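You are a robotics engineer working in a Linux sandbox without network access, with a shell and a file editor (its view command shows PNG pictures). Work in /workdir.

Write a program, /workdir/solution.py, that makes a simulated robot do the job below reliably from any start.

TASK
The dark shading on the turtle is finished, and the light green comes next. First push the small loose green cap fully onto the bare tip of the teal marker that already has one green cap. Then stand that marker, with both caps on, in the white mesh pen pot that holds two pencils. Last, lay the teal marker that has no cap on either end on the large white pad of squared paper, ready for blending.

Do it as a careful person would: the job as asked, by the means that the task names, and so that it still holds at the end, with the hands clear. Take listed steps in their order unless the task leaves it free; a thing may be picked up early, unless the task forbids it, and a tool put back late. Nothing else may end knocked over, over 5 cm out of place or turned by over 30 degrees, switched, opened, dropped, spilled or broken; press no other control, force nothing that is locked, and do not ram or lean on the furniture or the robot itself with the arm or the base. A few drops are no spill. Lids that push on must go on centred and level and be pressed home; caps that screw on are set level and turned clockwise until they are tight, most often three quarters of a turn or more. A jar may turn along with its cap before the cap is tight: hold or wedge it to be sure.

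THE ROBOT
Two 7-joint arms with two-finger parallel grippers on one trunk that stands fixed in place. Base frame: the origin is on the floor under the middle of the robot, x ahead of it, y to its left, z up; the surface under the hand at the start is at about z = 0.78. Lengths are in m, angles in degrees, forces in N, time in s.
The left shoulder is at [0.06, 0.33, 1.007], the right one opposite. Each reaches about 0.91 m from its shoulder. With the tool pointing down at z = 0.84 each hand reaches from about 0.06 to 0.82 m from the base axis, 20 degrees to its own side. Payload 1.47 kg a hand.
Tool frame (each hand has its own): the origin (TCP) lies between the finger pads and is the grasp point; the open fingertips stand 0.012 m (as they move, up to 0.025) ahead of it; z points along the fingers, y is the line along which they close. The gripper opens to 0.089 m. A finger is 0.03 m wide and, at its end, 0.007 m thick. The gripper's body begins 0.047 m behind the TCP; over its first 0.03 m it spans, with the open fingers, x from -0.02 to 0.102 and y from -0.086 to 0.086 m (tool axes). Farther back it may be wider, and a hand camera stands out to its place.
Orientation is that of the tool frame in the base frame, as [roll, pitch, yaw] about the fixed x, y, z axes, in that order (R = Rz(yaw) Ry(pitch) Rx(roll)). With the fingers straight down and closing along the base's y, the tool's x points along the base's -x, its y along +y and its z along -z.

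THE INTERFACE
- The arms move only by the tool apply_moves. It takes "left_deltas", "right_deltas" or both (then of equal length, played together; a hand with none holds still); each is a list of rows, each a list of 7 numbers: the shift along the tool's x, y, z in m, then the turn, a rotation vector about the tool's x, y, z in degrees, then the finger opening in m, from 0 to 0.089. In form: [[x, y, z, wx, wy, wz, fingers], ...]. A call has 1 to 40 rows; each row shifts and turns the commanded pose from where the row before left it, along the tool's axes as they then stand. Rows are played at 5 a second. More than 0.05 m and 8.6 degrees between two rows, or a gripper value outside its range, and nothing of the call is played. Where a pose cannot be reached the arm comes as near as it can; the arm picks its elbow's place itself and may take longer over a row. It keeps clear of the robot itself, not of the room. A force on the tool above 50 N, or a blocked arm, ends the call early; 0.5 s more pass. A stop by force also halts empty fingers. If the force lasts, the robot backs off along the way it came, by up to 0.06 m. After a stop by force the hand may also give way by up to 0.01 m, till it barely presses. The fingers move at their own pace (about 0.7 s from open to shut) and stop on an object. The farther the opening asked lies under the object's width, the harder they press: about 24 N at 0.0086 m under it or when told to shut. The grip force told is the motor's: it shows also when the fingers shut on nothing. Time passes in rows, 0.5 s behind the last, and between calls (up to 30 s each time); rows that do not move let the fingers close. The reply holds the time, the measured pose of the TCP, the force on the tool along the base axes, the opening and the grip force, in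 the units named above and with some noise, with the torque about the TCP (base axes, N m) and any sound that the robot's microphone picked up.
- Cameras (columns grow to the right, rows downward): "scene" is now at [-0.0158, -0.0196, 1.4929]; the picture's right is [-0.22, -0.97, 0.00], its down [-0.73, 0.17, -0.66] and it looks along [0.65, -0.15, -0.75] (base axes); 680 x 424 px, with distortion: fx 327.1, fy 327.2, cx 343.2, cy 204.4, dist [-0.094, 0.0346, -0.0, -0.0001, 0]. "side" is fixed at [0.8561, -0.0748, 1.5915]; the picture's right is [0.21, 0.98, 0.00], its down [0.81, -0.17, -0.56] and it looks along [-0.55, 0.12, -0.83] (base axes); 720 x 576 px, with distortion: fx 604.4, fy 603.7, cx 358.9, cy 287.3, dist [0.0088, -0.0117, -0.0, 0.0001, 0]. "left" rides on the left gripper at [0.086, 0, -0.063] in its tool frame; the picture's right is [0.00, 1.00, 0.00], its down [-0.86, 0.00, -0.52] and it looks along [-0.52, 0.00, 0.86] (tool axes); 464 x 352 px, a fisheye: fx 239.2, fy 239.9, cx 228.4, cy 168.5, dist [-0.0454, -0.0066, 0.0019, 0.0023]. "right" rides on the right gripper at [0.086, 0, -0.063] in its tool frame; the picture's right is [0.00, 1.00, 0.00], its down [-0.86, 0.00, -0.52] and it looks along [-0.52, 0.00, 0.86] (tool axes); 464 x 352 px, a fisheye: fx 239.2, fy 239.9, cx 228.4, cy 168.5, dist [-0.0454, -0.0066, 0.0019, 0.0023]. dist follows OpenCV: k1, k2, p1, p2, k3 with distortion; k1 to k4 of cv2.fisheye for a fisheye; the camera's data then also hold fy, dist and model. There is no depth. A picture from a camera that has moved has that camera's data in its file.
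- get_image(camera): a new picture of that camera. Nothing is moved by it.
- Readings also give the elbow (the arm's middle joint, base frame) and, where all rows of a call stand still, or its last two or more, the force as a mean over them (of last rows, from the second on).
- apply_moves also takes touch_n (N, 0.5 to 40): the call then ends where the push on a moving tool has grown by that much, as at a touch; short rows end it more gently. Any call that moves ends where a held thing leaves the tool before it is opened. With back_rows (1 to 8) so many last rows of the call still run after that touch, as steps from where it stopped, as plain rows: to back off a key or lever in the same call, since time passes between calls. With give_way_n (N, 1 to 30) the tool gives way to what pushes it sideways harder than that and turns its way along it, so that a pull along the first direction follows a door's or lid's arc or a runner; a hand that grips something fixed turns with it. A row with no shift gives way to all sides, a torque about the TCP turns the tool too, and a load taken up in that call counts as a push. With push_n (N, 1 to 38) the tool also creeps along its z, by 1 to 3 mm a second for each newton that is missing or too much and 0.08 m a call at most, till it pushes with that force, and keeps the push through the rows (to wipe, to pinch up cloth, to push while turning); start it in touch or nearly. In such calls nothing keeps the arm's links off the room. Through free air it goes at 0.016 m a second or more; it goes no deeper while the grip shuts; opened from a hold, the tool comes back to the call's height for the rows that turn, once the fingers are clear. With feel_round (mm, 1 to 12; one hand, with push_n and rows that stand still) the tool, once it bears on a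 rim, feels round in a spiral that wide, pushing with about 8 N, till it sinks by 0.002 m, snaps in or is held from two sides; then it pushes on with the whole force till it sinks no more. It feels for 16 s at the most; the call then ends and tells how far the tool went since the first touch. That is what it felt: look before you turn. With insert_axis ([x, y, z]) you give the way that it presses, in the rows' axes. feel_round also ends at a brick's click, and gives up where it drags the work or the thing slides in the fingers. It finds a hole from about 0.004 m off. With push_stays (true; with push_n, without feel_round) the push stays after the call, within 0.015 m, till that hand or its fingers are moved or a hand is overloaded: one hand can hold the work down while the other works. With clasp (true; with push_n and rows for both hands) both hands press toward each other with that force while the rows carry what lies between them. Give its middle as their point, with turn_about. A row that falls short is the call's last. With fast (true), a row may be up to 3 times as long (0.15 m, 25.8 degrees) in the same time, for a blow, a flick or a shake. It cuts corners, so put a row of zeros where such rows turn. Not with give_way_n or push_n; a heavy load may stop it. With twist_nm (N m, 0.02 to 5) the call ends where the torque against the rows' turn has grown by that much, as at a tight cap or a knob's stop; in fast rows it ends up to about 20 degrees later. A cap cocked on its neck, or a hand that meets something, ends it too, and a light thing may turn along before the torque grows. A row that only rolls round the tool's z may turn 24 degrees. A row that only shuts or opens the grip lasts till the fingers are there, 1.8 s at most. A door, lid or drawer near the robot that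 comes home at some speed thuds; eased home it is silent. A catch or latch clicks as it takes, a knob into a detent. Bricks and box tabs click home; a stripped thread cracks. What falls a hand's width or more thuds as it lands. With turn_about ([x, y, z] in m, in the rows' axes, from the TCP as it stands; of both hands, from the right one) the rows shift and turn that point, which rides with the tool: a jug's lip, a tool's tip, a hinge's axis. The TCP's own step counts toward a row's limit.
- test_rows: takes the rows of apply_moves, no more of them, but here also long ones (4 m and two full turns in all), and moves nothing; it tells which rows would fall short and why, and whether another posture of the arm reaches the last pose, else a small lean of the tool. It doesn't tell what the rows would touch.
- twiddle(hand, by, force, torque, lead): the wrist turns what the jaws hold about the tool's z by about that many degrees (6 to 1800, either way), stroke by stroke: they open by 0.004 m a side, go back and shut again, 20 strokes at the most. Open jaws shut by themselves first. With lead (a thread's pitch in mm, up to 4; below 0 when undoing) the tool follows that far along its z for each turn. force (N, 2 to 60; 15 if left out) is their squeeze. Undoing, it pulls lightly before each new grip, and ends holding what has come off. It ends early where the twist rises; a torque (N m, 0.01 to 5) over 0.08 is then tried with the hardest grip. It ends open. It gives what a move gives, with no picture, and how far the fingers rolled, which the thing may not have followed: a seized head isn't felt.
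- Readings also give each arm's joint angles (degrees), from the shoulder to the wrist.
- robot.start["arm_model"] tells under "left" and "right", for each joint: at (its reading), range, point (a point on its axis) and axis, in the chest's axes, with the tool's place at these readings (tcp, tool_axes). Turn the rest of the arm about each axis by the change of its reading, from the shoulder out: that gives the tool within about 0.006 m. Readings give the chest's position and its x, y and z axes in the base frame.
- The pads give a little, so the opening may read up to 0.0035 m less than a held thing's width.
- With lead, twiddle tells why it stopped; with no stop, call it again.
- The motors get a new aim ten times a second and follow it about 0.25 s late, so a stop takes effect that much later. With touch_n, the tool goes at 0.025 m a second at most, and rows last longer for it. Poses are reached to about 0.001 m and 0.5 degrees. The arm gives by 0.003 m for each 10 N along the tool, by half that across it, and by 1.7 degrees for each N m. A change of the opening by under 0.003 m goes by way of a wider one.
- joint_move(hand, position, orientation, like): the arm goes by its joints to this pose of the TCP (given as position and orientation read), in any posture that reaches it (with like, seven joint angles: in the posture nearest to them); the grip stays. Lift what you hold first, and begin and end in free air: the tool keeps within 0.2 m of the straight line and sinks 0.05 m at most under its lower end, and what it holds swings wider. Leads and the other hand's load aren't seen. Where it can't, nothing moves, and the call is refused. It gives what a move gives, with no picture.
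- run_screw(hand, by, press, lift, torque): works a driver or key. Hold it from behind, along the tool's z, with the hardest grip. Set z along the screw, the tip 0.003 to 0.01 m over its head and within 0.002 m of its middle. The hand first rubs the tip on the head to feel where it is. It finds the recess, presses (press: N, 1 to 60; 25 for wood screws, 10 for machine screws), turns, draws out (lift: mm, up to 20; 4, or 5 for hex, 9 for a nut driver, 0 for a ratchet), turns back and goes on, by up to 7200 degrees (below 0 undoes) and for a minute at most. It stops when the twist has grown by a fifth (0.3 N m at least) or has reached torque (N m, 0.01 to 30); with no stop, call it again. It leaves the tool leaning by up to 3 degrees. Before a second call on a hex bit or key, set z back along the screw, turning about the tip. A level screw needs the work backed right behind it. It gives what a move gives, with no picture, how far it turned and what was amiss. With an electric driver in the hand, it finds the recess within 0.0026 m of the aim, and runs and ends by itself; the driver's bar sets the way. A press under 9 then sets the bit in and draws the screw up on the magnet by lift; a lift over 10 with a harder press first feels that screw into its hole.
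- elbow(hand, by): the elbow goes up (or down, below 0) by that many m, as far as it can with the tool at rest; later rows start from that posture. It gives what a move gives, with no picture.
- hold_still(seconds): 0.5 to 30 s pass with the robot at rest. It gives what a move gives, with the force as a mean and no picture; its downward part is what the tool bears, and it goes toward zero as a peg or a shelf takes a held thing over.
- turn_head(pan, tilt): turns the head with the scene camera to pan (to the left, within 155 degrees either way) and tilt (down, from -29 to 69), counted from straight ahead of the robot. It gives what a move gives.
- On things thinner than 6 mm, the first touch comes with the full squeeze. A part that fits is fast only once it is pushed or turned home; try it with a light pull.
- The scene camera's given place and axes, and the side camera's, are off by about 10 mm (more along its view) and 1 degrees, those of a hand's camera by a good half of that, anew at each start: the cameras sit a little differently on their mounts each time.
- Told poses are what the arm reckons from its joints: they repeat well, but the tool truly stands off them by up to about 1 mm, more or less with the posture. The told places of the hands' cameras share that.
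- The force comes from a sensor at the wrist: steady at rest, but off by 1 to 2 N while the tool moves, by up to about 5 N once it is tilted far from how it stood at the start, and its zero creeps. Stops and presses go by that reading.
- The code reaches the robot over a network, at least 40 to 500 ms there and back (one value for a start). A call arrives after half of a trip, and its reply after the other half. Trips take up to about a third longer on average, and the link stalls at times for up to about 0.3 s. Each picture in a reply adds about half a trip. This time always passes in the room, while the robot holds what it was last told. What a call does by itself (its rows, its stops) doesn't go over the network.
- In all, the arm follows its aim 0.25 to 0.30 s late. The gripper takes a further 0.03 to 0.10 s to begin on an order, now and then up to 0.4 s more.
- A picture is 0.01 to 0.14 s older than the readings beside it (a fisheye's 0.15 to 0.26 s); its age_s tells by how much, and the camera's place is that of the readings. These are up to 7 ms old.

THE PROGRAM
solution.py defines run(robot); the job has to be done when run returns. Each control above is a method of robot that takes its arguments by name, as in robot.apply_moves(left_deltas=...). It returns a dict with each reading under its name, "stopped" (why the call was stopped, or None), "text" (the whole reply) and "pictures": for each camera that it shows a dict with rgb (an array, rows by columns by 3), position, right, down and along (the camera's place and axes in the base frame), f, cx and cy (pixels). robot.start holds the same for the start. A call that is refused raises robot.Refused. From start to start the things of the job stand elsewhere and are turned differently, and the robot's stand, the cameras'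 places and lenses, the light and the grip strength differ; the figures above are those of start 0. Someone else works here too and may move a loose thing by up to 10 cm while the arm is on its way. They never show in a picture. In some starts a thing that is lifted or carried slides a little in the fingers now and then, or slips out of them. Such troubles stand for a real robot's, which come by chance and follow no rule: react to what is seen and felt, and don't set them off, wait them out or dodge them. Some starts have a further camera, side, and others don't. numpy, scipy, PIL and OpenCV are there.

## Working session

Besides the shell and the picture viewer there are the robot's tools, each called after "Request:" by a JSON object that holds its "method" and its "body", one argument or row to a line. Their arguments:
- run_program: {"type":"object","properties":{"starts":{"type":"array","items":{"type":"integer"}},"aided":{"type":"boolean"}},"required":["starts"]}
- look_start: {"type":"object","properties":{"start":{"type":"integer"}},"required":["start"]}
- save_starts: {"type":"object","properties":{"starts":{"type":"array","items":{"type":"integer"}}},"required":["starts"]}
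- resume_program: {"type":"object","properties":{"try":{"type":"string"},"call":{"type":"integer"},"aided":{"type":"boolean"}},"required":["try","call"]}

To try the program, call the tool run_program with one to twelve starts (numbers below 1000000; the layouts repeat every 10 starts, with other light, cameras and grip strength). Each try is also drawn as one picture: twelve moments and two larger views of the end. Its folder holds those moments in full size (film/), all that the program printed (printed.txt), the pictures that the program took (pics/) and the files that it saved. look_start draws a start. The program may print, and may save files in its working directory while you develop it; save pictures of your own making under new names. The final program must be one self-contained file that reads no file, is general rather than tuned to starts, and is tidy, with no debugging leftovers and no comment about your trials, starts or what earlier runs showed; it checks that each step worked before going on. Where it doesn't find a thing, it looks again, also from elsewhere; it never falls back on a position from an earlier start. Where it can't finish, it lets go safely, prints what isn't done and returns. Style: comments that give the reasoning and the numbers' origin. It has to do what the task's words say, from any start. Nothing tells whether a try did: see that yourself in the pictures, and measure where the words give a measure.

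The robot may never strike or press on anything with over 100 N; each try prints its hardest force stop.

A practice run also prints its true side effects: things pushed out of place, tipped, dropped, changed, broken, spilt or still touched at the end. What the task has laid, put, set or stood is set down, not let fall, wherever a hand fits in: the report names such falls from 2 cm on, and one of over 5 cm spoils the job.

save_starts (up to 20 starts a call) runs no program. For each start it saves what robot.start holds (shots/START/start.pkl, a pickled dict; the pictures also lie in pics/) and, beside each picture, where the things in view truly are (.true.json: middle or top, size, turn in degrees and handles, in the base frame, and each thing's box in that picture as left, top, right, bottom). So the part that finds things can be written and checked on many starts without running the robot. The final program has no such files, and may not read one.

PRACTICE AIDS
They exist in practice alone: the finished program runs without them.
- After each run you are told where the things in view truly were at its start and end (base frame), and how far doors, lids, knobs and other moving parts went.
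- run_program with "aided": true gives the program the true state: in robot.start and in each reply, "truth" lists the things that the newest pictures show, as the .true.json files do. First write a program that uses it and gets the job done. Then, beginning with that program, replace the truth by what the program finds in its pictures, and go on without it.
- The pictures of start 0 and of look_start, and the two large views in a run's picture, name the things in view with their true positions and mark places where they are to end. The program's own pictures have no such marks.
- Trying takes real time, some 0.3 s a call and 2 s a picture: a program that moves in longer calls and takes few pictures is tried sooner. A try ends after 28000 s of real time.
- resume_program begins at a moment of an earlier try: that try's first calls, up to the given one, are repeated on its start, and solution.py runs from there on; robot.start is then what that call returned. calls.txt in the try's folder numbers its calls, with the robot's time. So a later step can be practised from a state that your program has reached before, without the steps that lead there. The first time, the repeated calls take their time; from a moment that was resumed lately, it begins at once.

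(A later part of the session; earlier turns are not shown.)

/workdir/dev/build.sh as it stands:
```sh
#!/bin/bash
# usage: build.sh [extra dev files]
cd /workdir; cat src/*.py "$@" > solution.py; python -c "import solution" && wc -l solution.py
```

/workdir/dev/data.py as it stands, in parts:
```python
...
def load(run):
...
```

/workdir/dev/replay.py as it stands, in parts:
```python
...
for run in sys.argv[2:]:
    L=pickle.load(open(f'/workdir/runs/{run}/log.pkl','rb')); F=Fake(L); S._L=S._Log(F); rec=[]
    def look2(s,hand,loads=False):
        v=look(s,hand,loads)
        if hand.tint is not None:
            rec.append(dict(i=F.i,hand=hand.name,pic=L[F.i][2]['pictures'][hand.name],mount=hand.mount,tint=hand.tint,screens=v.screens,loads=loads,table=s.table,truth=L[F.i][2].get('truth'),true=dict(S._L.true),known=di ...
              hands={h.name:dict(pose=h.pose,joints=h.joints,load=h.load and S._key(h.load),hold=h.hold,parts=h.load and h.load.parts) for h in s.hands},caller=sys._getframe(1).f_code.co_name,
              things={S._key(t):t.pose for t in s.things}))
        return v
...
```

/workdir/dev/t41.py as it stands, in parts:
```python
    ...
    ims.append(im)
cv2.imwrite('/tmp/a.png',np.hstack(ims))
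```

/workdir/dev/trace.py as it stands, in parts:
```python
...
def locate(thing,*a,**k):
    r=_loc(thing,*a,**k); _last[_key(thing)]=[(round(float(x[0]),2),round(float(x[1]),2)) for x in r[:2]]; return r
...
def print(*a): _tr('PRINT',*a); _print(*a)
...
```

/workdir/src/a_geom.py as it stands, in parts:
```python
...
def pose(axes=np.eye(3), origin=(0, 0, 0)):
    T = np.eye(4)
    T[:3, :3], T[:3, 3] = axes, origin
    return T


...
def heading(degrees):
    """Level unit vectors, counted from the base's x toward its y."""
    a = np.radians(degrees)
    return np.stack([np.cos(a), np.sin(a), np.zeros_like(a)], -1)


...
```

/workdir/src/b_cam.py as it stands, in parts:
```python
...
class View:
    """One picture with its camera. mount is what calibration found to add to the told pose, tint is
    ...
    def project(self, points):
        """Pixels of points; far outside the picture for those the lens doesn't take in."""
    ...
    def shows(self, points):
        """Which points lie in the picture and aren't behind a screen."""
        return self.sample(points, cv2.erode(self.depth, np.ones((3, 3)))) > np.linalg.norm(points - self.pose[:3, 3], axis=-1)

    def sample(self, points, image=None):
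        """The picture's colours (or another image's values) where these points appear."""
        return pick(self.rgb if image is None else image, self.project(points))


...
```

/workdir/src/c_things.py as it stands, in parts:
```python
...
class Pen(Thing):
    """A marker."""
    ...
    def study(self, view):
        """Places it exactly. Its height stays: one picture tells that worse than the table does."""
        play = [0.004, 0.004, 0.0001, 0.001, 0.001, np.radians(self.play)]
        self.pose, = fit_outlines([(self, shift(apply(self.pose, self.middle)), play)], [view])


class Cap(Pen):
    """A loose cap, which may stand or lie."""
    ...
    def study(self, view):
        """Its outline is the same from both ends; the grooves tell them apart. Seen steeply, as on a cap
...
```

View /workdir/runs/018_start44/film.png

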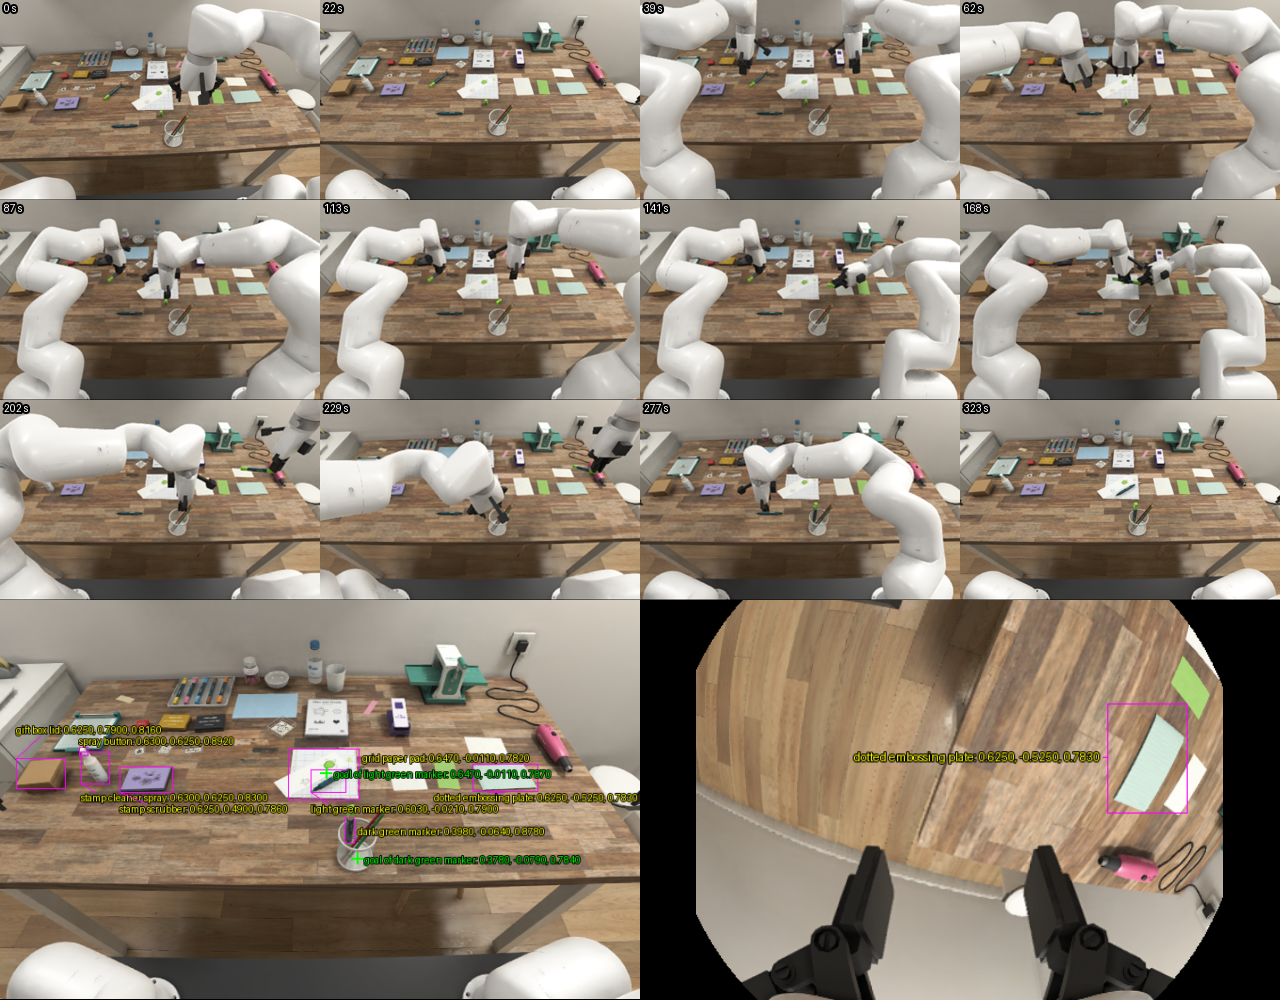

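```bash
cd /workdir && dev/build.sh dev/trace.py && cp solution.py dev/sol_019.py
```

```text
1798 solution.py
```

Request:
{"method": "run_program", "body": {
  "starts": [100,101,102,103,104,105,106,107,108,109]
}}

```text
start 100: the program ran to its end; ended at 228 s after 93 calls; force stops 0; side effects: none; picture: runs/019_start100/film.png
truly, at the start (base frame, m): dark green marker middle [0.622, 0.178, 0.786], turned -126.0 degrees; pen pot top [0.315, -0.197, 0.784], turned -129.0 degrees; light green marker middle [0.36, 0.115, 0.786], turned 0.0 degrees; grid paper pad middle [0.543, -0.082, 0.782], turned 90.0 degrees; pencil middle [0.308, -0.213, 0.857], turned -129.0 degrees; pencil middle [0.3, -0.207, 0.857], turned -129.0 degrees; pen pot middle [0.315, -0.197, 0.829], turned -129.0 degrees; dark green brush tip cap middle [0.42, -0.08, 0.797], turned -90.0 degrees; turtle card strip middle [0.549, -0.115, 0.784], its own corners [[0.638, -0.178, 0.784], [0.512, -0.012, 0.784], [0.459, -0.051, 0.784], [0.585, -0.218, 0.784]], 100% lying open; dark green fine tip cap middle [0.559, 0.222, 0.787], turned 54.0 degrees; white card panel middle [0.548, -0.295, 0.78], its own corners [[0.48, -0.25, 0.78], [0.483, -0.345, 0.78], [0.616, -0.34, 0.78], [0.613, -0.245, 0.78]], 100% lying open; thanks stamp middle [0.645, 0.335, 0.789], turned -82.0 degrees; green card strip middle [0.54, -0.41, 0.78], its own corners [[0.488, -0.375, 0.78], [0.483, -0.435, 0.78], [0.592, -0.445, 0.78], [0.597, -0.385, 0.78]], 100% lying open; stamp scrubber middle [0.525, 0.44, 0.786], turned -88.0 degrees; square punch ram middle [0.728, -0.3, 0.814], slid to -0.0 (shut 0.0, open 0.008); square punch lever middle [0.754, -0.3, 0.833], turned to -0.0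 degrees (shut 0.0, open 20.0)
truly, at the end (base frame, m): dark green marker middle [0.333, -0.21, 0.878], turned -129.0 degrees; pen pot top [0.315, -0.197, 0.784], turned -129.0 degrees; light green marker middle [0.57, -0.05, 0.79], turned 35.0 degrees; grid paper pad middle [0.543, -0.082, 0.782], turned 90.0 degrees; spray button middle [0.53, 0.575, 0.892], slid to -0.0 (shut 0.0, open 0.006); stamp cleaner spray middle [0.53, 0.575, 0.83], turned -90.0 degrees; dotted embossing plate middle [0.525, -0.575, 0.783], turned -88.0 degrees; gift box lid middle [0.525, 0.74, 0.816], turned -84.0 degrees; stamp scrubber middle [0.525, 0.44, 0.786], turned -88.0 degrees; gift box middle [0.525, 0.74, 0.8], turned -84.0 degrees; dark green brush tip cap middle [0.333, -0.21, 0.925], turned -129.0 degrees; green card strip middle [0.54, -0.41, 0.78], its own corners [[0.488, -0.375, 0.78], [0.483, -0.435, 0.78], [0.592, -0.445, 0.78], [0.597, -0.385, 0.78]], 100% lying open; pencil middle [0.308, -0.213, 0.857], turned -130.0 degrees; pencil middle [0.3, -0.207, 0.857], turned -129.0 degrees; star stamp middle [0.645, 0.505, 0.789], turned -70.0 degrees; pen pot middle [0.315, -0.197, 0.829], turned -129.0 degrees
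truly, parts that move: square punch ram slides from 0 (shut) to 8 (open) mm: -0 at the start, -0 to -0 on the way, -0 at the end; square punch lever turns from 0 (shut) to 20 (open) degrees: -0 at the start, -0 to -0 on the way, -0 at the end; spray button slides from 0 (shut) to 6 (open) mm: -0 at the start, -0 to -0 on the way, -0 at the end; turtle stamp case lid turns from 0 (shut) to 178 (open) degrees: -0 at the start, -0 to -0 on the way, -0 at the end
The job is done.

start 101: the program ran to its end; ended at 192 s after 90 calls; force stops 0; side effects: none; picture: runs/019_start101/film.png
truly, at the start (base frame, m): dark green marker middle [0.672, 0.228, 0.786], turned -126.0 degrees; pen pot top [0.402, -0.113, 0.784], turned -4.0 degrees; light green marker middle [0.41, 0.165, 0.786], turned 0.0 degrees; grid paper pad middle [0.612, -0.093, 0.782], turned -88.0 degrees; pencil middle [0.418, -0.119, 0.857], turned -3.0 degrees; pencil middle [0.419, -0.109, 0.857], turned -4.0 degrees; dark green fine tip cap middle [0.609, 0.272, 0.787], turned 54.0 degrees; pen pot middle [0.402, -0.113, 0.829], turned -4.0 degrees; dark green brush tip cap middle [0.47, -0.03, 0.797], turned -90.0 degrees; thanks stamp middle [0.695, 0.385, 0.789], turned -82.0 degrees; stamp scrubber middle [0.575, 0.49, 0.786], turned -88.0 degrees; turtle card strip middle [0.605, -0.061, 0.784], its own corners [[0.513, -0.001, 0.784], [0.646, -0.162, 0.784], [0.697, -0.12, 0.784], [0.564, 0.041, 0.784]], 100% lying open; flower stamp middle [0.7, 0.475, 0.789], turned -100.0 degrees; white card panel middle [0.598, -0.245, 0.78], its own corners [[0.53, -0.2, 0.78], [0.533, -0.295, 0.78], [0.666, -0.29, 0.78], [0.663, -0.195, 0.78]], 100% lying open; turtle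 stamp middle [0.794, 0.121, 0.789], turned -40.0 degrees; black ink pad lid middle [0.815, 0.355, 0.794], turned -86.0 degrees
truly, at the end (base frame, m): dark green marker middle [0.399, -0.133, 0.878], turned -96.0 degrees; pen pot top [0.402, -0.113, 0.784], turned -4.0 degrees; light green marker middle [0.571, -0.102, 0.79], turned 38.0 degrees; grid paper pad middle [0.612, -0.093, 0.782], turned -88.0 degrees; spray button middle [0.58, 0.625, 0.892], slid to -0.0 (shut 0.0, open 0.006); stamp cleaner spray middle [0.58, 0.625, 0.83], turned -90.0 degrees; dotted embossing plate middle [0.575, -0.525, 0.783], turned -88.0 degrees; stamp scrubber middle [0.575, 0.49, 0.786], turned -88.0 degrees; gift box lid middle [0.575, 0.79, 0.816], turned -84.0 degrees; gift box middle [0.575, 0.79, 0.8], turned -84.0 degrees
truly, parts that move: spray button slides from 0 (shut) to 6 (open) mm: -0 at the start, -0 to -0 on the way, -0 at the end; square punch ram slides from 0 (shut) to 8 (open) mm: -0 at the start, -0 to -0 on the way, -0 at the end; square punch lever turns from 0 (shut) to 20 (open) degrees: -0 at the start, -0 to -0 on the way, -0 at the end; turtle stamp case lid turns from 0 (shut) to 178 (open) degrees: -0 at the start, -0 to -0 on the way, -0 at the end
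The job is done.

start 102: the program ran to its end; ended at 199 s after 95 calls; force stops 0; side effects: none; picture: runs/019_start102/film.png
truly, at the start (base frame, m): dark green marker middle [0.722, 0.228, 0.786], turned -126.0 degrees; pen pot top [0.379, -0.388, 0.784], turned -137.0 degrees; light green marker middle [0.46, 0.165, 0.786], turned 0.0 degrees; grid paper pad middle [0.666, -0.161, 0.782], turned 108.0 degrees; spray button middle [0.63, 0.625, 0.892], slid to -0.0 (shut 0.0, open 0.006); stamp cleaner spray middle [0.63, 0.625, 0.83], turned -90.0 degrees; pencil middle [0.363, -0.396, 0.857], turned -136.0 degrees; pencil middle [0.37, -0.403, 0.857], turned -137.0 degrees; gift box lid middle [0.625, 0.79, 0.816], turned -84.0 degrees; pen pot middle [0.379, -0.388, 0.829], turned -137.0 degrees; dark green brush tip cap middle [0.52, -0.03, 0.797], turned -90.0 degrees; gift box middle [0.625, 0.79, 0.8], turned -84.0 degrees; stamp scrubber middle [0.625, 0.49, 0.786], turned -88.0 degrees; white card panel middle [0.648, -0.245, 0.78], its own corners [[0.58, -0.2, 0.78], [0.583, -0.295, 0.78], [0.716, -0.29, 0.78], [0.713, -0.195, 0.78]], 100% lying open; turtle card strip middle [0.682, -0.19, 0.784], its own corners [[0.787, -0.222, 0.784], [0.615, -0.104, 0.784], [0.577, -0.158, 0.784], [0.749, -0.277, 0.784]], 100% lying open; star stamp middle [0.745, 0.555, 0.789], turned -70.0 degrees
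truly, at the end (base frame, m): dark green marker middle [0.395, -0.406, 0.878], turned 132.0 degrees; pen pot top [0.379, -0.388, 0.784], turned -137.0 degrees; light green marker middle [0.674, -0.121, 0.79], turned 57.0 degrees; grid paper pad middle [0.666, -0.161, 0.782], turned 109.0 degrees; dark green brush tip cap middle [0.395, -0.406, 0.925], turned 42.0 degrees; pencil middle [0.37, -0.403, 0.857], turned -138.0 degrees; pencil middle [0.363, -0.396, 0.857], turned -137.0 degrees; pen pot middle [0.379, -0.388, 0.829], turned -137.0 degrees; dark green fine tip cap middle [0.395, -0.406, 0.801], turned -48.0 degrees; spray button middle [0.63, 0.625, 0.892], slid to -0.0 (shut 0.0, open 0.006); stamp cleaner spray middle [0.63, 0.625, 0.83], turned -90.0 degrees; dotted embossing plate middle [0.625, -0.525, 0.783], turned -88.0 degrees; stamp scrubber middle [0.625, 0.49, 0.786], turned -88.0 degrees
truly, parts that move: spray button slides from 0 (shut) to 6 (open) mm: -0 at the start, -0 to -0 on the way, -0 at the end; square punch ram slides from 0 (shut) to 8 (open) mm: -0 at the start, -0 to -0 on the way, -0 at the end; square punch lever turns from 0 (shut) to 20 (open) degrees: -0 at the start, -0 to -0 on the way, -0 at the end; turtle stamp case lid turns from 0 (shut) to 178 (open) degrees: -0 at the start, -0 to -0 on the way, -0 at the end
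The job is done.

start 103: the program ran to its end; ended at 191 s after 90 calls; force stops 0; side effects: none; picture: runs/019_start103/film.png
truly, at the start (base frame, m): dark green marker middle [0.672, 0.278, 0.786], turned -126.0 degrees; pen pot top [0.467, -0.246, 0.784], turned -1.0 degrees; light green marker middle [0.41, 0.215, 0.786], turned 0.0 degrees; grid paper pad middle [0.604, 0.0, 0.782], turned -3.0 degrees; pencil middle [0.484, -0.241, 0.857], turned -2.0 degrees; pencil middle [0.483, -0.252, 0.857], turned -1.0 degrees; pen pot middle [0.467, -0.246, 0.829], turned -1.0 degrees; dark green brush tip cap middle [0.47, 0.02, 0.797], turned -90.0 degrees; dark green fine tip cap middle [0.609, 0.322, 0.787], turned 54.0 degrees; turtle card strip middle [0.571, -0.004, 0.784], its own corners [[0.502, -0.09, 0.784], [0.676, 0.026, 0.784], [0.639, 0.082, 0.784], [0.466, -0.035, 0.784]], 100% lying open; white card panel middle [0.598, -0.195, 0.78], its own corners [[0.53, -0.15, 0.78], [0.533, -0.245, 0.78], [0.666, -0.24, 0.78], [0.663, -0.145, 0.78]], 100% lying open; green card strip middle [0.59, -0.31, 0.78], its own corners [[0.538, -0.275, 0.78], [0.533, -0.335, 0.78], [0.642, -0.345, 0.78], [0.647, -0.285, 0.78]], 100% lying open; thanks stamp middle [0.695, 0.435, 0.789], turned -82.0 degrees; stamp scrubber middle [0.575, 0.54, 0.786], turned -88.0 degrees; square punch ram middle [0.778, -0.2, 0.814], slid to -0.0 (shut 0.0, open 0.008); flower stamp middle [0.7, 0.525, 0.789], turned -100.0 degrees
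truly, at the end (base frame, m): dark green marker middle [0.469, -0.265, 0.878], turned 87.0 degrees; pen pot top [0.467, -0.246, 0.784], turned -1.0 degrees; light green marker middle [0.636, -0.029, 0.79], turned -58.0 degrees; grid paper pad middle [0.604, 0.0, 0.782], turned -3.0 degrees; spray button middle [0.58, 0.675, 0.892], slid to -0.0 (shut 0.0, open 0.006); stamp cleaner spray middle [0.58, 0.675, 0.83], turned -90.0 degrees; dark green brush tip cap middle [0.469, -0.265, 0.925], turned 177.0 degrees; stamp scrubber middle [0.575, 0.54, 0.786], turned -88.0 degrees; dotted embossing plate middle [0.575, -0.475, 0.783], turned -88.0 degrees; pencil middle [0.483, -0.252, 0.857], turned -1.0 degrees; pencil middle [0.484, -0.241, 0.857], turned -2.0 degrees; dark green fine tip cap middle [0.469, -0.265, 0.801], turned -93.0 degrees; pen pot middle [0.467, -0.246, 0.829], turned -1.0 degrees; gift box lid middle [0.575, 0.84, 0.816], turned -84.0 degrees
truly, parts that move: square punch ram slides from 0 (shut) to 8 (open) mm: -0 at the start, -0 to -0 on the way, -0 at the end; spray button slides from 0 (shut) to 6 (open) mm: -0 at the start, -0 to -0 on the way, -0 at the end; square punch lever turns from 0 (shut) to 20 (open) degrees: -0 at the start, -0 to -0 on the way, -0 at the end; turtle stamp case lid turns from 0 (shut) to 178 (open) degrees: -0 at the start, -0 to -0 on the way, -0 at the end
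The job is done.

start 104: the program ran to its end; ended at 193 s after 86 calls; force stops 0; side effects: none; picture: runs/019_start104/film.png
truly, at the start (base frame, m): dark green marker middle [0.722, 0.228, 0.786], turned -126.0 degrees; pen pot top [0.378, -0.079, 0.784], turned -62.0 degrees; light green marker middle [0.46, 0.165, 0.786], turned 0.0 degrees; grid paper pad middle [0.65, -0.008, 0.782], turned -92.0 degrees; pencil middle [0.391, -0.091, 0.857], turned -62.0 degrees; pencil middle [0.381, -0.096, 0.857], turned -61.0 degrees; pen pot middle [0.378, -0.079, 0.829], turned -62.0 degrees; dark green brush tip cap middle [0.52, -0.03, 0.797], turned -90.0 degrees; white card panel middle [0.648, -0.245, 0.78], its own corners [[0.58, -0.2, 0.78], [0.583, -0.295, 0.78], [0.716, -0.29, 0.78], [0.713, -0.195, 0.78]], 100% lying open; dark green fine tip cap middle [0.659, 0.272, 0.787], turned 54.0 degrees; green card strip middle [0.64, -0.36, 0.78], its own corners [[0.588, -0.325, 0.78], [0.583, -0.385, 0.78], [0.692, -0.395, 0.78], [0.697, -0.335, 0.78]], 100% lying open; turtle card strip middle [0.645, 0.025, 0.784], its own corners [[0.558, 0.091, 0.784], [0.678, -0.08, 0.784], [0.732, -0.042, 0.784], [0.612, 0.129, 0.784]], 100% lying open; stamp scrubber middle [0.625, 0.49, 0.786], turned -88.0 degrees; thanks stamp middle [0.745, 0.385, 0.789], turned -82.0 degrees
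truly, at the end (base frame, m): dark green marker middle [0.358, -0.089, 0.878], turned -63.0 degrees; light green marker middle [0.603, -0.012, 0.79], turned 34.0 degrees; grid paper pad middle [0.65, -0.008, 0.782], turned -92.0 degrees; spray button middle [0.63, 0.625, 0.892], slid to -0.0 (shut 0.0, open 0.006); stamp cleaner spray middle [0.63, 0.625, 0.83], turned -90.0 degrees; dotted embossing plate middle [0.625, -0.525, 0.783], turned -88.0 degrees; stamp scrubber middle [0.625, 0.49, 0.786], turned -88.0 degrees
truly, parts that move: spray button slides from 0 (shut) to 6 (open) mm: -0 at the start, -0 to -0 on the way, -0 at the end; square punch ram slides from 0 (shut) to 8 (open) mm: -0 at the start, -0 to -0 on the way, -0 at the end; square punch lever turns from 0 (shut) to 20 (open) degrees: -0 at the start, -0 to -0 on the way, -0 at the end; turtle stamp case lid turns from 0 (shut) to 178 (open) degrees: -0 at the start, -0 to -0 on the way, -0 at the end
The job is done.

start 105: the program ran to its end; ended at 200 s after 90 calls; force stops 0; side effects: none; picture: runs/019_start105/film.png
truly, at the start (base frame, m): dark green marker middle [0.622, 0.228, 0.786], turned -126.0 degrees; pen pot top [0.352, -0.26, 0.784], turned 77.0 degrees; light green marker middle [0.36, 0.165, 0.786], turned 0.0 degrees; grid paper pad middle [0.55, -0.101, 0.782], turned 180.0 degrees; pencil middle [0.361, -0.245, 0.857], turned 77.0 degrees; pencil middle [0.351, -0.243, 0.857], turned 76.0 degrees; pen pot middle [0.352, -0.26, 0.829], turned 77.0 degrees; dark green brush tip cap middle [0.42, -0.03, 0.797], turned -90.0 degrees; white card panel middle [0.548, -0.245, 0.78], its own corners [[0.48, -0.2, 0.78], [0.483,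 -0.295, 0.78], [0.616, -0.29, 0.78], [0.613, -0.195, 0.78]], 100% lying open; dark green fine tip cap middle [0.559, 0.272, 0.787], turned 54.0 degrees; turtle card strip middle [0.583, -0.095, 0.784], its own corners [[0.647, -0.006, 0.784], [0.479, -0.131, 0.784], [0.519, -0.184, 0.784], [0.686, -0.059, 0.784]], 100% lying open; green card strip middle [0.54, -0.36, 0.78], its own corners [[0.488, -0.325, 0.78], [0.483, -0.385, 0.78], [0.592, -0.395, 0.78], [0.597, -0.335, 0.78]], 100% lying open; square punch ram middle [0.728, -0.25, 0.814], slid to -0.0 (shut 0.0, open 0.008); thanks stamp middle [0.645, 0.385, 0.789], turned -82.0 degrees; square punch lever middle [0.754, -0.25, 0.833], turned to -0.0 degrees (shut 0.0, open 20.0); stamp scrubber middle [0.525, 0.49, 0.786], turned -88.0 degrees
truly, at the end (base frame, m): dark green marker middle [0.374, -0.264, 0.878], turned -102.0 degrees; pen pot top [0.352, -0.26, 0.784], turned 77.0 degrees; light green marker middle [0.543, -0.054, 0.79], turned -56.0 degrees; grid paper pad middle [0.55, -0.101, 0.782], turned 180.0 degrees; spray button middle [0.53, 0.625, 0.892], slid to -0.0 (shut 0.0, open 0.006); stamp cleaner spray middle [0.53, 0.625, 0.83], turned -90.0 degrees; dark green brush tip cap middle [0.374, -0.264, 0.925], turned 168.0 degrees; dotted embossing plate middle [0.525, -0.525, 0.783], turned -88.0 degrees; stamp scrubber middle [0.525, 0.49, 0.786], turned -88.0 degrees; gift box lid middle [0.525, 0.79, 0.816], turned -84.0 degrees; pencil middle [0.361, -0.245, 0.857], turned 77.0 degrees; pencil middle [0.351, -0.243, 0.857], turned 76.0 degrees; pen pot middle [0.352, -0.26, 0.829], turned 77.0 degrees; gift box middle [0.525, 0.79, 0.8], turned -84.0 degrees; dark green fine tip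 cap middle [0.374, -0.264, 0.801], turned 78.0 degrees; green card strip middle [0.54, -0.36, 0.78], its own corners [[0.488, -0.325, 0.78], [0.483, -0.385, 0.78], [0.592, -0.395, 0.78], [0.597, -0.335, 0.78]], 100% lying open
truly, parts that move: square punch ram slides from 0 (shut) to 8 (open) mm: -0 at the start, -0 to -0 on the way, -0 at the end; square punch lever turns from 0 (shut) to 20 (open) degrees: -0 at the start, -0 to -0 on the way, -0 at the end; spray button slides from 0 (shut) to 6 (open) mm: -0 at the start, -0 to -0 on the way, -0 at the end; turtle stamp case lid turns from 0 (shut) to 178 (open) degrees: -0 at the start, -0 to -0 on the way, -0 at the end
The job is done.

start 106: the program ran to its end; ended at 261 s after 125 calls; force stops 0; side effects: none; picture: runs/019_start106/film.png
truly, at the start (base frame, m): dark green marker middle [0.672, 0.228, 0.786], turned -126.0 degrees; pen pot top [0.438, -0.35, 0.784], turned 109.0 degrees; light green marker middle [0.41, 0.165, 0.786], turned 0.0 degrees; grid paper pad middle [0.647, -0.05, 0.782], turned -2.0 degrees; pencil middle [0.437, -0.333, 0.857], turned 110.0 degrees; pencil middle [0.427, -0.336, 0.857], turned 109.0 degrees; spray button middle [0.58, 0.625, 0.892], slid to -0.0 (shut 0.0, open 0.006); pen pot middle [0.438, -0.35, 0.829], turned 109.0 degrees; stamp cleaner spray middle [0.58, 0.625, 0.83], turned -90.0 degrees; dark green brush tip cap middle [0.47, -0.03, 0.797], turned -90.0 degrees; white card panel middle [0.598, -0.245, 0.78], its own corners [[0.53, -0.2, 0.78], [0.533, -0.295, 0.78], [0.666, -0.29, 0.78], [0.663, -0.195, 0.78]], 100% lying open; stamp scrubber middle [0.575, 0.49, 0.786], turned -88.0 degrees; gift box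 lid middle [0.575, 0.79, 0.816], turned -84.0 degrees; green card strip middle [0.59, -0.36, 0.78], its own corners [[0.538, -0.325, 0.78], [0.533, -0.385, 0.78], [0.642, -0.395, 0.78], [0.647, -0.335, 0.78]], 100% lying open; turtle card strip middle [0.614, -0.055, 0.784], its own corners [[0.547, -0.142, 0.784], [0.719, -0.022, 0.784], [0.681, 0.032, 0.784], [0.509, -0.087, 0.784]], 100% lying open; gift box middle [0.575, 0.79, 0.8], turned -84.0 degrees
truly, at the end (base frame, m): dark green marker middle [0.415, -0.359, 0.878], turned -159.0 degrees; pen pot top [0.438, -0.35, 0.784], turned 109.0 degrees; light green marker middle [0.675, -0.079, 0.79], turned -57.0 degrees; grid paper pad middle [0.647, -0.05, 0.782], turned -2.0 degrees; dark green brush tip cap middle [0.415, -0.359, 0.925], turned 21.0 degrees; spray button middle [0.58, 0.625, 0.892], slid to -0.0 (shut 0.0, open 0.006); pencil middle [0.427, -0.336, 0.857], turned 109.0 degrees; pencil middle [0.437, -0.333, 0.857], turned 110.0 degrees; dark green fine tip cap middle [0.415, -0.359, 0.801], turned 21.0 degrees; pen pot middle [0.438, -0.35, 0.829], turned 109.0 degrees; stamp cleaner spray middle [0.58, 0.625, 0.83], turned -90.0 degrees; dotted embossing plate middle [0.575, -0.525, 0.783], turned -88.0 degrees; stamp scrubber middle [0.575, 0.49, 0.786], turned -88.0 degrees; gift box lid middle [0.575, 0.79, 0.816], turned -84.0 degrees; gift box middle [0.575, 0.79, 0.8], turned -84.0 degrees
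truly, parts that move: spray button slides from 0 (shut) to 6 (open) mm: -0 at the start, -0 to -0 on the way, -0 at the end; square punch ram slides from 0 (shut) to 8 (open) mm: -0 at the start, -0 to -0 on the way, -0 at the end; square punch lever turns from 0 (shut) to 20 (open) degrees: -0 at the start, -0 to -0 on the way, -0 at the end; turtle stamp case lid turns from 0 (shut) to 178 (open) degrees: -0 at the start, -0 to -0 on the way, -0 at the end
While capping the marker: the fingers missed the loose cap.
While capping the marker: the fingers missed the loose cap.
While capping the marker: the fingers missed the loose cap.
The job is done.

start 107: the program ran to its end; ended at 249 s after 91 calls; force stops 0; side effects: none; picture: runs/019_start107/film.png
truly, at the start (base frame, m): dark green marker middle [0.622, 0.178, 0.786], turned -126.0 degrees; pen pot top [0.367, -0.356, 0.784], turned -31.0 degrees; light green marker middle [0.36, 0.115, 0.786], turned 0.0 degrees; grid paper pad middle [0.553, -0.065, 0.782], turned 76.0 degrees; spray button middle [0.53, 0.575, 0.892], slid to -0.0 (shut 0.0, open 0.006); pencil middle [0.384, -0.36, 0.857], turned -31.0 degrees; pencil middle [0.378, -0.369, 0.857], turned -31.0 degrees; dark green brush tip cap middle [0.42, -0.08, 0.797], turned -90.0 degrees; pen pot middle [0.367, -0.356, 0.829], turned -31.0 degrees; turtle card strip middle [0.551, -0.098, 0.784], its own corners [[0.622, -0.181, 0.784], [0.54, 0.011, 0.784], [0.479, -0.015, 0.784], [0.562, -0.207, 0.784]], 100% lying open; white card panel middle [0.548, -0.295, 0.78], its own corners [[0.48, -0.25, 0.78], [0.483, -0.345, 0.78], [0.616, -0.34, 0.78], [0.613, -0.245, 0.78]], 100% lying open; stamp cleaner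 spray middle [0.53, 0.575, 0.83], turned -90.0 degrees; gift box lid middle [0.525, 0.74, 0.816], turned -84.0 degrees; green card strip middle [0.54, -0.41, 0.78], its own corners [[0.488, -0.375, 0.78], [0.483, -0.435, 0.78], [0.592, -0.445, 0.78], [0.597, -0.385, 0.78]], 100% lying open; stamp scrubber middle [0.525, 0.44, 0.786], turned -88.0 degrees; gift box middle [0.525, 0.74, 0.8], turned -84.0 degrees
truly, at the end (base frame, m): dark green marker middle [0.381, -0.331, 0.878], turned -120.0 degrees; pen pot top [0.367, -0.356, 0.784], turned -31.0 degrees; light green marker middle [0.588, -0.045, 0.79], turned 21.0 degrees; grid paper pad middle [0.553, -0.065, 0.782], turned 76.0 degrees; spray button middle [0.53, 0.575, 0.892], slid to -0.0 (shut 0.0, open 0.006); dark green brush tip cap middle [0.381, -0.331, 0.925], turned 150.0 degrees; pencil middle [0.378, -0.369, 0.857], turned -31.0 degrees; pencil middle [0.384, -0.36, 0.857], turned -31.0 degrees; stamp cleaner spray middle [0.53, 0.575, 0.83], turned -90.0 degrees; pen pot middle [0.367, -0.356, 0.829], turned -31.0 degrees; dotted embossing plate middle [0.525, -0.575, 0.783], turned -88.0 degrees; gift box lid middle [0.525, 0.74, 0.816], turned -84.0 degrees; dark green fine tip cap middle [0.381, -0.331, 0.801], turned 60.0 degrees; stamp scrubber middle [0.525, 0.44, 0.786], turned -88.0 degrees; gift box middle [0.525, 0.74, 0.8], turned -84.0 degrees; green card strip middle [0.54, -0.41, 0.78], its own corners [[0.488, -0.375, 0.78], [0.483, -0.435, 0.78], [0.592, -0.445, 0.78], [0.597, -0.385, 0.78]], 100% lying open
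truly, parts that move: spray button slides from 0 (shut) to 6 (open) mm: -0 at the start, -0 to -0 on the way, -0 at the end; square punch ram slides from 0 (shut) to 8 (open) mm: -0 at the start, -0 to -0 on the way, -0 at the end; square punch lever turns from 0 (shut) to 20 (open) degrees: -0 at the start, -0 to -0 on the way, -0 at the end; turtle stamp case lid turns from 0 (shut) to 178 (open) degrees: -0 at the start, -0 to -0 on the way, -0 at the end
The job is done.

start 108: the program ran to its end; ended at 206 s after 88 calls; force stops 0; side effects: none; picture: runs/019_start108/film.png
truly, at the start (base frame, m): dark green marker middle [0.722, 0.178, 0.786], turned -126.0 degrees; pen pot top [0.497, -0.145, 0.784], turned 6.0 degrees; light green marker middle [0.46, 0.115, 0.786], turned 0.0 degrees; grid paper pad middle [0.696, -0.008, 0.782], turned -92.0 degrees; pencil middle [0.514, -0.149, 0.857], turned 6.0 degrees; pencil middle [0.513, -0.138, 0.857], turned 6.0 degrees; pen pot middle [0.497, -0.145, 0.829], turned 6.0 degrees; dark green brush tip cap middle [0.52, -0.08, 0.797], turned -90.0 degrees; white card panel middle [0.648, -0.295, 0.78], its own corners [[0.58, -0.25, 0.78], [0.583, -0.345, 0.78], [0.716, -0.34, 0.78], [0.713, -0.245, 0.78]], 100% lying open; dark green fine tip cap middle [0.659, 0.222, 0.787], turned 54.0 degrees; green card strip middle [0.64, -0.41, 0.78], its own corners [[0.588, -0.375, 0.78], [0.583, -0.435, 0.78], [0.692, -0.445, 0.78], [0.697, -0.385, 0.78]], 100% lying open; turtle card strip middle [0.692, 0.025, 0.784], its own corners [[0.605, 0.092, 0.784], [0.724, -0.08, 0.784], [0.779, -0.042, 0.784], [0.66, 0.13, 0.784]], 100% lying open; stamp scrubber middle [0.625, 0.44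, 0.786], turned -88.0 degrees; thanks stamp middle [0.745, 0.335, 0.789], turned -82.0 degrees
truly, at the end (base frame, m): dark green marker middle [0.499, -0.168, 0.878], turned -174.0 degrees; pen pot top [0.497, -0.145, 0.784], turned 6.0 degrees; light green marker middle [0.629, -0.007, 0.79], turned 12.0 degrees; grid paper pad middle [0.696, -0.008, 0.782], turned -92.0 degrees; spray button middle [0.63, 0.575, 0.892], slid to -0.0 (shut 0.0, open 0.006); stamp cleaner spray middle [0.63, 0.575, 0.83], turned -90.0 degrees; dotted embossing plate middle [0.625, -0.575, 0.783], turned -88.0 degrees; gift box lid middle [0.625, 0.74, 0.816], turned -84.0 degrees; stamp scrubber middle [0.625, 0.44, 0.786], turned -88.0 degrees; gift box middle [0.625, 0.74, 0.8], turned -84.0 degrees
truly, parts that move: spray button slides from 0 (shut) to 6 (open) mm: -0 at the start, -0 to -0 on the way, -0 at the end; square punch lever turns from 0 (shut) to 20 (open) degrees: -0 at the start, -0 to -0 on the way, -0 at the end; turtle stamp case lid turns from 0 (shut) to 178 (open) degrees: -0 at the start, -0 to -0 on the way, -0 at the end
The job is done.

start 109: the program ran to its end; ended at 218 s after 88 calls; force stops 0; side effects: none; picture: runs/019_start109/film.png
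truly, at the start (base frame, m): dark green marker middle [0.622, 0.178, 0.786], turned -126.0 degrees; pen pot top [0.291, -0.125, 0.784], turned -154.0 degrees; light green marker middle [0.36, 0.115, 0.786], turned 0.0 degrees; grid paper pad middle [0.546, -0.04, 0.782], turned 6.0 degrees; pencil middle [0.278, -0.137, 0.857], turned -155.0 degrees; pencil middle [0.274, -0.127, 0.857], turned -154.0 degrees; pen pot middle [0.291, -0.125, 0.829], turned -154.0 degrees; dark green brush tip cap middle [0.42, -0.08, 0.797], turned -90.0 degrees; dark green fine tip cap middle [0.559, 0.222, 0.787], turned 54.0 degrees; white card panel middle [0.548, -0.295, 0.78], its own corners [[0.48, -0.25, 0.78], [0.483, -0.345, 0.78], [0.616, -0.34, 0.78], [0.613, -0.245, 0.78]], 100% lying open; turtle card strip middle [0.514, -0.049, 0.784], its own corners [[0.46, -0.145, 0.784], [0.613, -0.002, 0.784], [0.568, 0.046, 0.784], [0.415, -0.097, 0.784]], 100% lying open; green card strip middle [0.54, -0.41, 0.78], its own corners [[0.488, -0.375, 0.78], [0.483, -0.435, 0.78], [0.592, -0.445, 0.78], [0.597, -0.385, 0.78]], 100% lying open; thanks stamp middle [0.645, 0.335, 0.789], turned -82.0 degrees; stamp scrubber middle [0.525, 0.44, 0.786], turned -88.0 degrees; square punch lever middle [0.754, -0.3, 0.833], turned to -0.0 degrees (shut 0.0, open 20.0); spray button middle [0.53, 0.575, 0.892], slid to -0.0 (shut 0.0, open 0.006)
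truly, at the end (base frame, m): dark green marker middle [0.285, -0.104, 0.878], turned -69.0 degrees; pen pot top [0.291, -0.125, 0.784], turned -154.0 degrees; light green marker middle [0.581, -0.063, 0.79], turned -49.0 degrees; grid paper pad middle [0.546, -0.04, 0.782], turned 6.0 degrees; spray button middle [0.53, 0.575, 0.892], slid to -0.0 (shut 0.0, open 0.006); stamp cleaner spray middle [0.53, 0.575, 0.83], turned -90.0 degrees; dotted embossing plate middle [0.525, -0.575, 0.783], turned -88.0 degrees; gift box lid middle [0.525, 0.74, 0.816], turned -84.0 degrees; stamp scrubber middle [0.525, 0.44, 0.786], turned -88.0 degrees; gift box middle [0.525, 0.74, 0.8], turned -84.0 degrees; green card strip middle [0.54, -0.41, 0.78], its own corners [[0.488, -0.375, 0.78], [0.483, -0.435, 0.78], [0.592, -0.445, 0.78], [0.597, -0.385, 0.78]], 100% lying open; star stamp middle [0.645, 0.505, 0.789], turned -70.0 degrees
truly, parts that move: square punch lever turns from 0 (shut) to 20 (open) degrees: -0 at the start, -0 to -0 on the way, -0 at the end; spray button slides from 0 (shut) to 6 (open) mm: -0 at the start, -0 to -0 on the way, -0 at the end; square punch ram slides from 0 (shut) to 8 (open) mm: -0 at the start, -0 to -0 on the way, -0 at the end; embossing machine crank turns from 0 (shut) to 360 (open) degrees: -0 at the start, -0 to -0 on the way, -0 at the end; turtle stamp case lid turns from 0 (shut) to 178 (open) degrees: -0 at the start, -0 to -0 on the way, -0 at the end
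The job is done.
```

```bash
cd /workdir && sed -n 12,40p runs/019_start106/trace.txt | cut -c1-120; grep -h lies_on runs/019_*/trace.txt | cut -c1-90; python3 - <<'E'
import pickle,numpy as np
from scipy.spatial.transform import Rotation as R
L=pickle.load(open('runs/019_start106/log.pkl','rb'))
for i,(n,kw,r) in enumerate(L[:70]):
    rows=kw.get('right_deltas')
    if rows and len(rows)==3 and not np.any(rows):
        M=R.from_euler('xyz',r['right_orientation'],degrees=True).as_matrix(); print(i,r['right_position'],np.degrees(np.arctan2(M[1,1],M[0,1])).round(),r['right_gripper_width'])
print([i for i,x in enumerate(L[:70]) if x[0]=='get_image' and x[1]['camera']=='right'])
E
```

```text
25 t58 withdraw left
27 t61 sight C True [(0.94,0.0),(0.94,0.0)] [470.0,-30.0,798.0]   
30 t68 sight M True [(0.82,0.0),(0.39,0.0)] [656.0,237.0,787.0]   
32 t74 sight M True [(0.96,0.35),(0.29,0.11)] [657.0,238.0,787.0]   
34 t80 feel left 3 False left 0.8  [0.1, -0.2, -0.1]
36 t82 fingers left 0 0.0135
39 t86 sight C True [(0.96,0.47),(0.96,0.47)] [470.0,-30.0,798.0]   
41 t93 feel right 3 False left 1.7  [0.0, 0.0, 0.3]
43 t95 fingers right 0 0.0188
44 t96 fingers right 0.034 0.0343
45 t98 PRINT While capping the marker: the fingers missed the loose cap.
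47 t100 sight C True [(0.91,0.0),(0.91,0.0)] [471.0,-31.0,798.0]   
49 t102 sight C True [(0.95,0.45),(0.95,0.45)] [470.0,-31.0,798.0]   
52 t111 feel right 3 False left 0.8  [-0.1, -0.3, -0.2]
54 t113 fingers right 0 0.0182
55 t114 fingers right 0.034 0.0337
56 t116 PRINT While capping the marker: the fingers missed the loose cap.
58 t118 sight C True [(0.92,0.0),(0.33,0.0)] [471.0,-32.0,798.0]   
60 t121 sight C True [(0.96,0.46),(0.78,0.09)] [470.0,-32.0,798.0]   
63 t129 feel right 3 False left 0.8  [0.0, -0.1, -0.2]
65 t131 fingers right 0 0.0188
66 t132 fingers right 0.034 0.0337
67 t134 PRINT While capping the marker: the fingers missed the loose cap.
69 t136 sight C True [(0.96,0.0),(0.96,0.0)] [469.0,-33.0,798.0]   
71 t138 sight C True [(0.97,0.48),(0.97,0.48)] [470.0,-32.0,798.0]   
73 t145 feel right 3 False left 1.0  [-0.4, -0.6, 0.0]
75 t147 fingers right 0 0.0135
76 t149 meeting left ('[543.0,100.0,930.0]', [0.35, -0.61, 0.71]) cpu0.8
82 t160 hold  M slid[0.4,0.6,0.3] -0.1d  C slid[-0.4,-0.1,-0.8] -0.2d  | miss[-2.3,0.8,61.0] 0.7d
91 t220 lies_on True [[-6.0,79.0,11.0],[76.0,-39.0,10.0]]
88 t184 lies_on True [[-74.0,35.0,3.0],[12.0,-81.0,3.0]]
93 t191 lies_on True [[-13.0,80.0,11.0],[75.0,-35.0,12.0]]
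89 t185 lies_on True [[-35.0,-76.0,5.0],[83.0,6.0,5.0]]
84 t185 lies_on True [[-79.0,39.0,3.0],[5.0,-78.0,3.0]]
88 t192 lies_on True [[37.0,76.0,6.0],[-81.0,-7.0,6.0]]
123 t254 lies_on True [[-39.0,-76.0,7.0],[79.0,7.0,7.0]]
90 t241 lies_on True [[-41.0,-79.0,7.0],[77.0,3.0,6.0]]
87 t199 lies_on True [[-85.0,59.0,3.0],[-49.0,-80.0,3.0]]
87 t211 lies_on True [[-36.0,-76.0,3.0],[82.0,6.0,3.0]]
43 [0.471, -0.0295, 0.8204] -56.0 0.0188
54 [0.4703, -0.0311, 0.8226] -63.0 0.0182
65 [0.47, -0.0323, 0.8209] -125.0 0.0188
[8, 11, 14, 17, 19, 21, 27, 39, 42, 47, 49, 53, 58, 60, 64, 69]
```

```bash
cd /workdir/dev && for r in 017_start23 017_start30 017_start32 017_start46; do echo $r; done | xargs -P2 -n1 python3 replay.py 017 >/dev/null 2>&1; cat > t42.py <<'E'
import sys,pickle,numpy as np,cv2,importlib.util
spec=importlib.util.spec_from_file_location('solution','/workdir/dev/sol_019.py'); S=importlib.util.module_from_spec(spec); sys.modules['solution']=S; spec.loader.exec_module(S)
L=pickle.load(open('/workdir/runs/019_start106/log.pkl','rb')); ims=[]
for run,idx,c in (('019_start106',(27,39,42,49,53,60,64,71),[0.47,-0.03,0.797]),('019_start101',None,[0.47,-0.03,0.797]),('019_start102',None,[0.52,-0.03,0.797]),('019_start103',None,[0.47,0.02,0.797]),('019_start108',None,[0.52,-0.08,0.797])):
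    L=pickle.load(open(f'/workdir/runs/{run}/log.pkl','rb'))
    if idx is None:
        idx=[i for i,x in enumerate(L[:50]) if x[0]=='get_image' and x[1]['camera']=='right' and np.linalg.norm(np.subtract(x[2]['pictures']['right']['position'],c))<0.2][:2]
    for i in idx:
        (cam,p),=L[i][2]['pictures'].items(); v=S.View(p); u=v.project(np.array([c]))[0]
        im=cv2.getRectSubPix(np.ascontiguousarray(np.asarray(p['rgb'])[...,::-1]),(64,90),tuple(map(float,u)))
        im=cv2.resize(im,None,fx=2.8,fy=2.8,interpolation=cv2.INTER_CUBIC); d=v.pose[:3,3]-c
        cv2.putText(im,f'{run[-3:]}:{i} az{np.degrees(np.arctan2(d[1],d[0]))%90:.0f}',(2,12),0,0.4,(0,255,255),1); ims.append(im)
ims+=[ims[0]*0]*(-len(ims)%8)
cv2.imwrite('/tmp/a.png',np.vstack([np.hstack(ims[k:k+8]) for k in range(0,len(ims),8)]))
E
python3 t42.py
```

```text
(no output)
```

View /tmp/a.png

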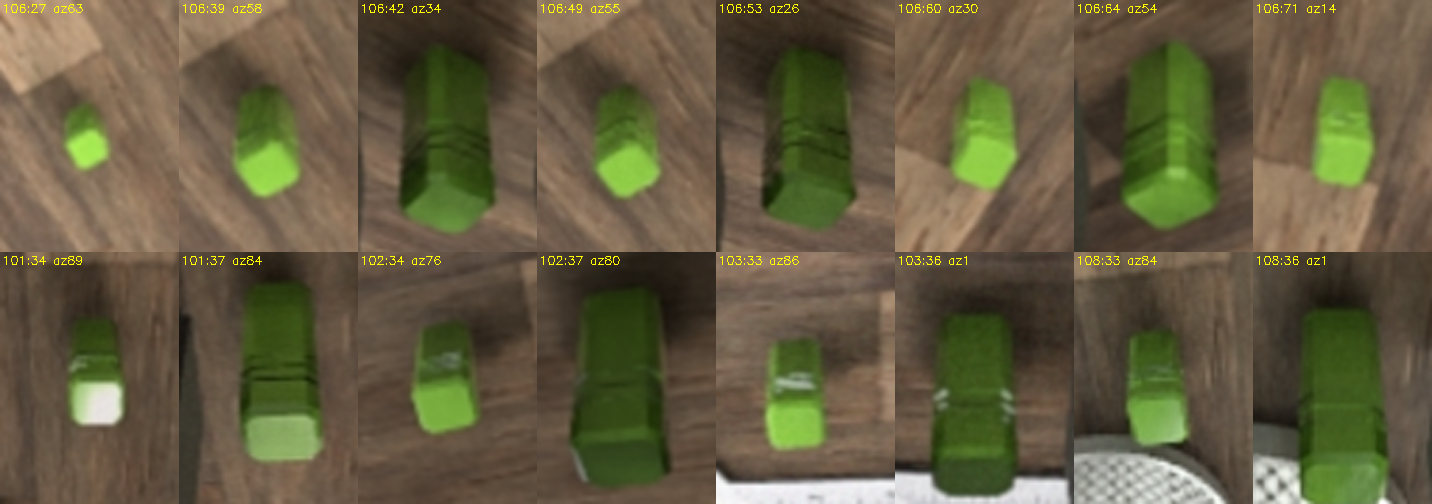

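```bash
cd /workdir/dev && ls /workdir/runs | grep 019_ | xargs -P2 -n1 python3 replay.py 019 >/dev/null 2>&1; cat > t43.py <<'E'
import sys,pickle,glob,numpy as np,importlib.util
spec=importlib.util.spec_from_file_location('solution','/workdir/dev/sol_019.py'); S=importlib.util.module_from_spec(spec); sys.modules['solution']=S; spec.loader.exec_module(S)
CAP={0:(.42,-.08),1:(.47,-.03),2:(.52,-.03),3:(.47,.02),4:(.52,-.03),5:(.42,-.03),6:(.47,-.03),7:(.42,-.08),8:(.52,-.08),9:(.42,-.08)}
out=[]
for f in sorted(glob.glob('rec/*.pkl')):
    c=np.array([*CAP[int(f[:-4].split('start')[1])%10],0.7975]); 
    for r in pickle.load(open(f,'rb')):
        if any(h['load']=='C' for h in r['hands'].values()): break
        if r['caller'] not in('find_again','look_over'): continue
        v=S.View(r['pic'],r['mount'],r['tint'],r['screens'])
        if not v.shows(c[None])[0] or np.linalg.norm(v.pose[:2,3]-c[:2])>0.2: continue
        cap=S.Cap('c'); o=S.locate(cap,v,r['table'],c,0.02)
        if not o or o[0][0]<0.68 or o[0][2][2,2]<0.9: continue
        cap.pose=o[0][2]; S.Pen.study(cap,v); out.append((f[4:-4],r['i'],r['pic'],r['mount'],r['tint'],r['screens'],cap.pose))
pickle.dump(out,open('caps.pkl','wb')); print(len(out))
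E
python3 t43.py; cat > t44.py <<'E'
import sys,pickle,glob,numpy as np,importlib.util
spec=importlib.util.spec_from_file_location('solution','/workdir/dev/sol_019.py'); S=importlib.util.module_from_spec(spec); sys.modules['solution']=S; spec.loader.exec_module(S)
D=[(n,i,S.View(p,m,t,s),T) for n,i,p,m,t,s,T in pickle.load(open('caps.pkl','rb'))]
w=lambda a:(a+45)%90-45
dist=np.array([np.linalg.norm(v.pose[:3,3]-T[:3,3]) for _,_,v,T in D]); near=dist<0.23
def rep(name,e):
    e=np.abs(w(np.array(e))); print(name,*[f"| n{m.sum()} med {np.median(e[m]):.1f} p90 {np.percentile(e[m],90):.1f} max {e[m].max():.1f}" for m in(near,~near)])
rep('old',[np.degrees(np.arctan2(T[1,0],T[0,0])) for *_,T in D])
a=np.arange(0,360,5)
for name,radii,zs,mode in (('sum',(.0066,.009),(0,.035),'sum'),('min',(.0066,.009),(0,.035),'min'),('min wide',(.005,.010),(0,.035),'min'),('sum wide',(.005,.010),(0,.035),'sum'),('min gw',(.005,.010),(0,.035),'gw'),('min 6-9',(.006,.009),(0,.035),'min')):
    e=[]
    for n,i,v,T in D:
        P=T[:3,3]+S.heading(a)[:,None,None]*np.linspace(*radii,9)[:,None,None]+np.outer(zs,S.EZ)
        C=v.sample(P,v.colours); g=C[...,S.GREEN].copy()
        if mode=='gw': g[...,1]=np.maximum(g[...,1],C[...,1,S.WHITE])
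        g=(g.sum(2) if mode=='sum' else g.min(2)).mean(1)
        e.append(np.degrees(np.angle(-g@np.exp(4j*np.radians(a))))/4)
    rep(name,e); print('   worst',[(D[k][0],D[k][1],round(w(e[k]))) for k in np.argsort(-np.abs(w(np.array(e)))*near)[:4]])
E
python3 t44.py
```

```text
70
old | n36 med 10.4 p90 34.5 max 38.7 | n34 med 13.8 p90 32.0 max 39.2
sum | n36 med 5.5 p90 13.4 max 33.2 | n34 med 8.6 p90 14.9 max 32.8
   worst [('019_start109', 33, 33), ('017_start46', 46, 32), ('015_start19', 34, 27), ('019_start104', 33, 16)]
min | n36 med 1.6 p90 5.8 max 31.3 | n34 med 2.4 p90 5.3 max 33.3
   worst [('017_start46', 46, 31), ('019_start109', 33, 8), ('019_start101', 34, -6), ('017_start46', 35, -6)]
min wide | n36 med 2.2 p90 9.6 max 30.9 | n34 med 2.6 p90 6.1 max 32.5
   worst [('017_start46', 46, 31), ('019_start104', 33, 16), ('019_start109', 33, 10), ('019_start101', 34, -10)]
sum wide | n36 med 7.8 p90 20.2 max 32.7 | n34 med 11.1 p90 23.9 max 43.6
   worst [('019_start109', 33, 33), ('017_start46', 46, 32), ('015_start19', 34, 25), ('019_start104', 33, 23)]
min gw | n36 med 2.4 p90 13.4 max 44.6 | n34 med 2.8 p90 7.2 max 32.5
   worst [('019_start109', 33, 45), ('017_start46', 46, 31), ('015_start19', 34, 22), ('019_start101', 34, -18)]
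min 6-9 | n36 med 2.1 p90 7.4 max 31.0 | n34 med 2.4 p90 6.0 max 32.8
   worst [('017_start46', 46, 31), ('019_start109', 33, 11), ('019_start104', 33, 10), ('017_start46', 35, -7)]
```

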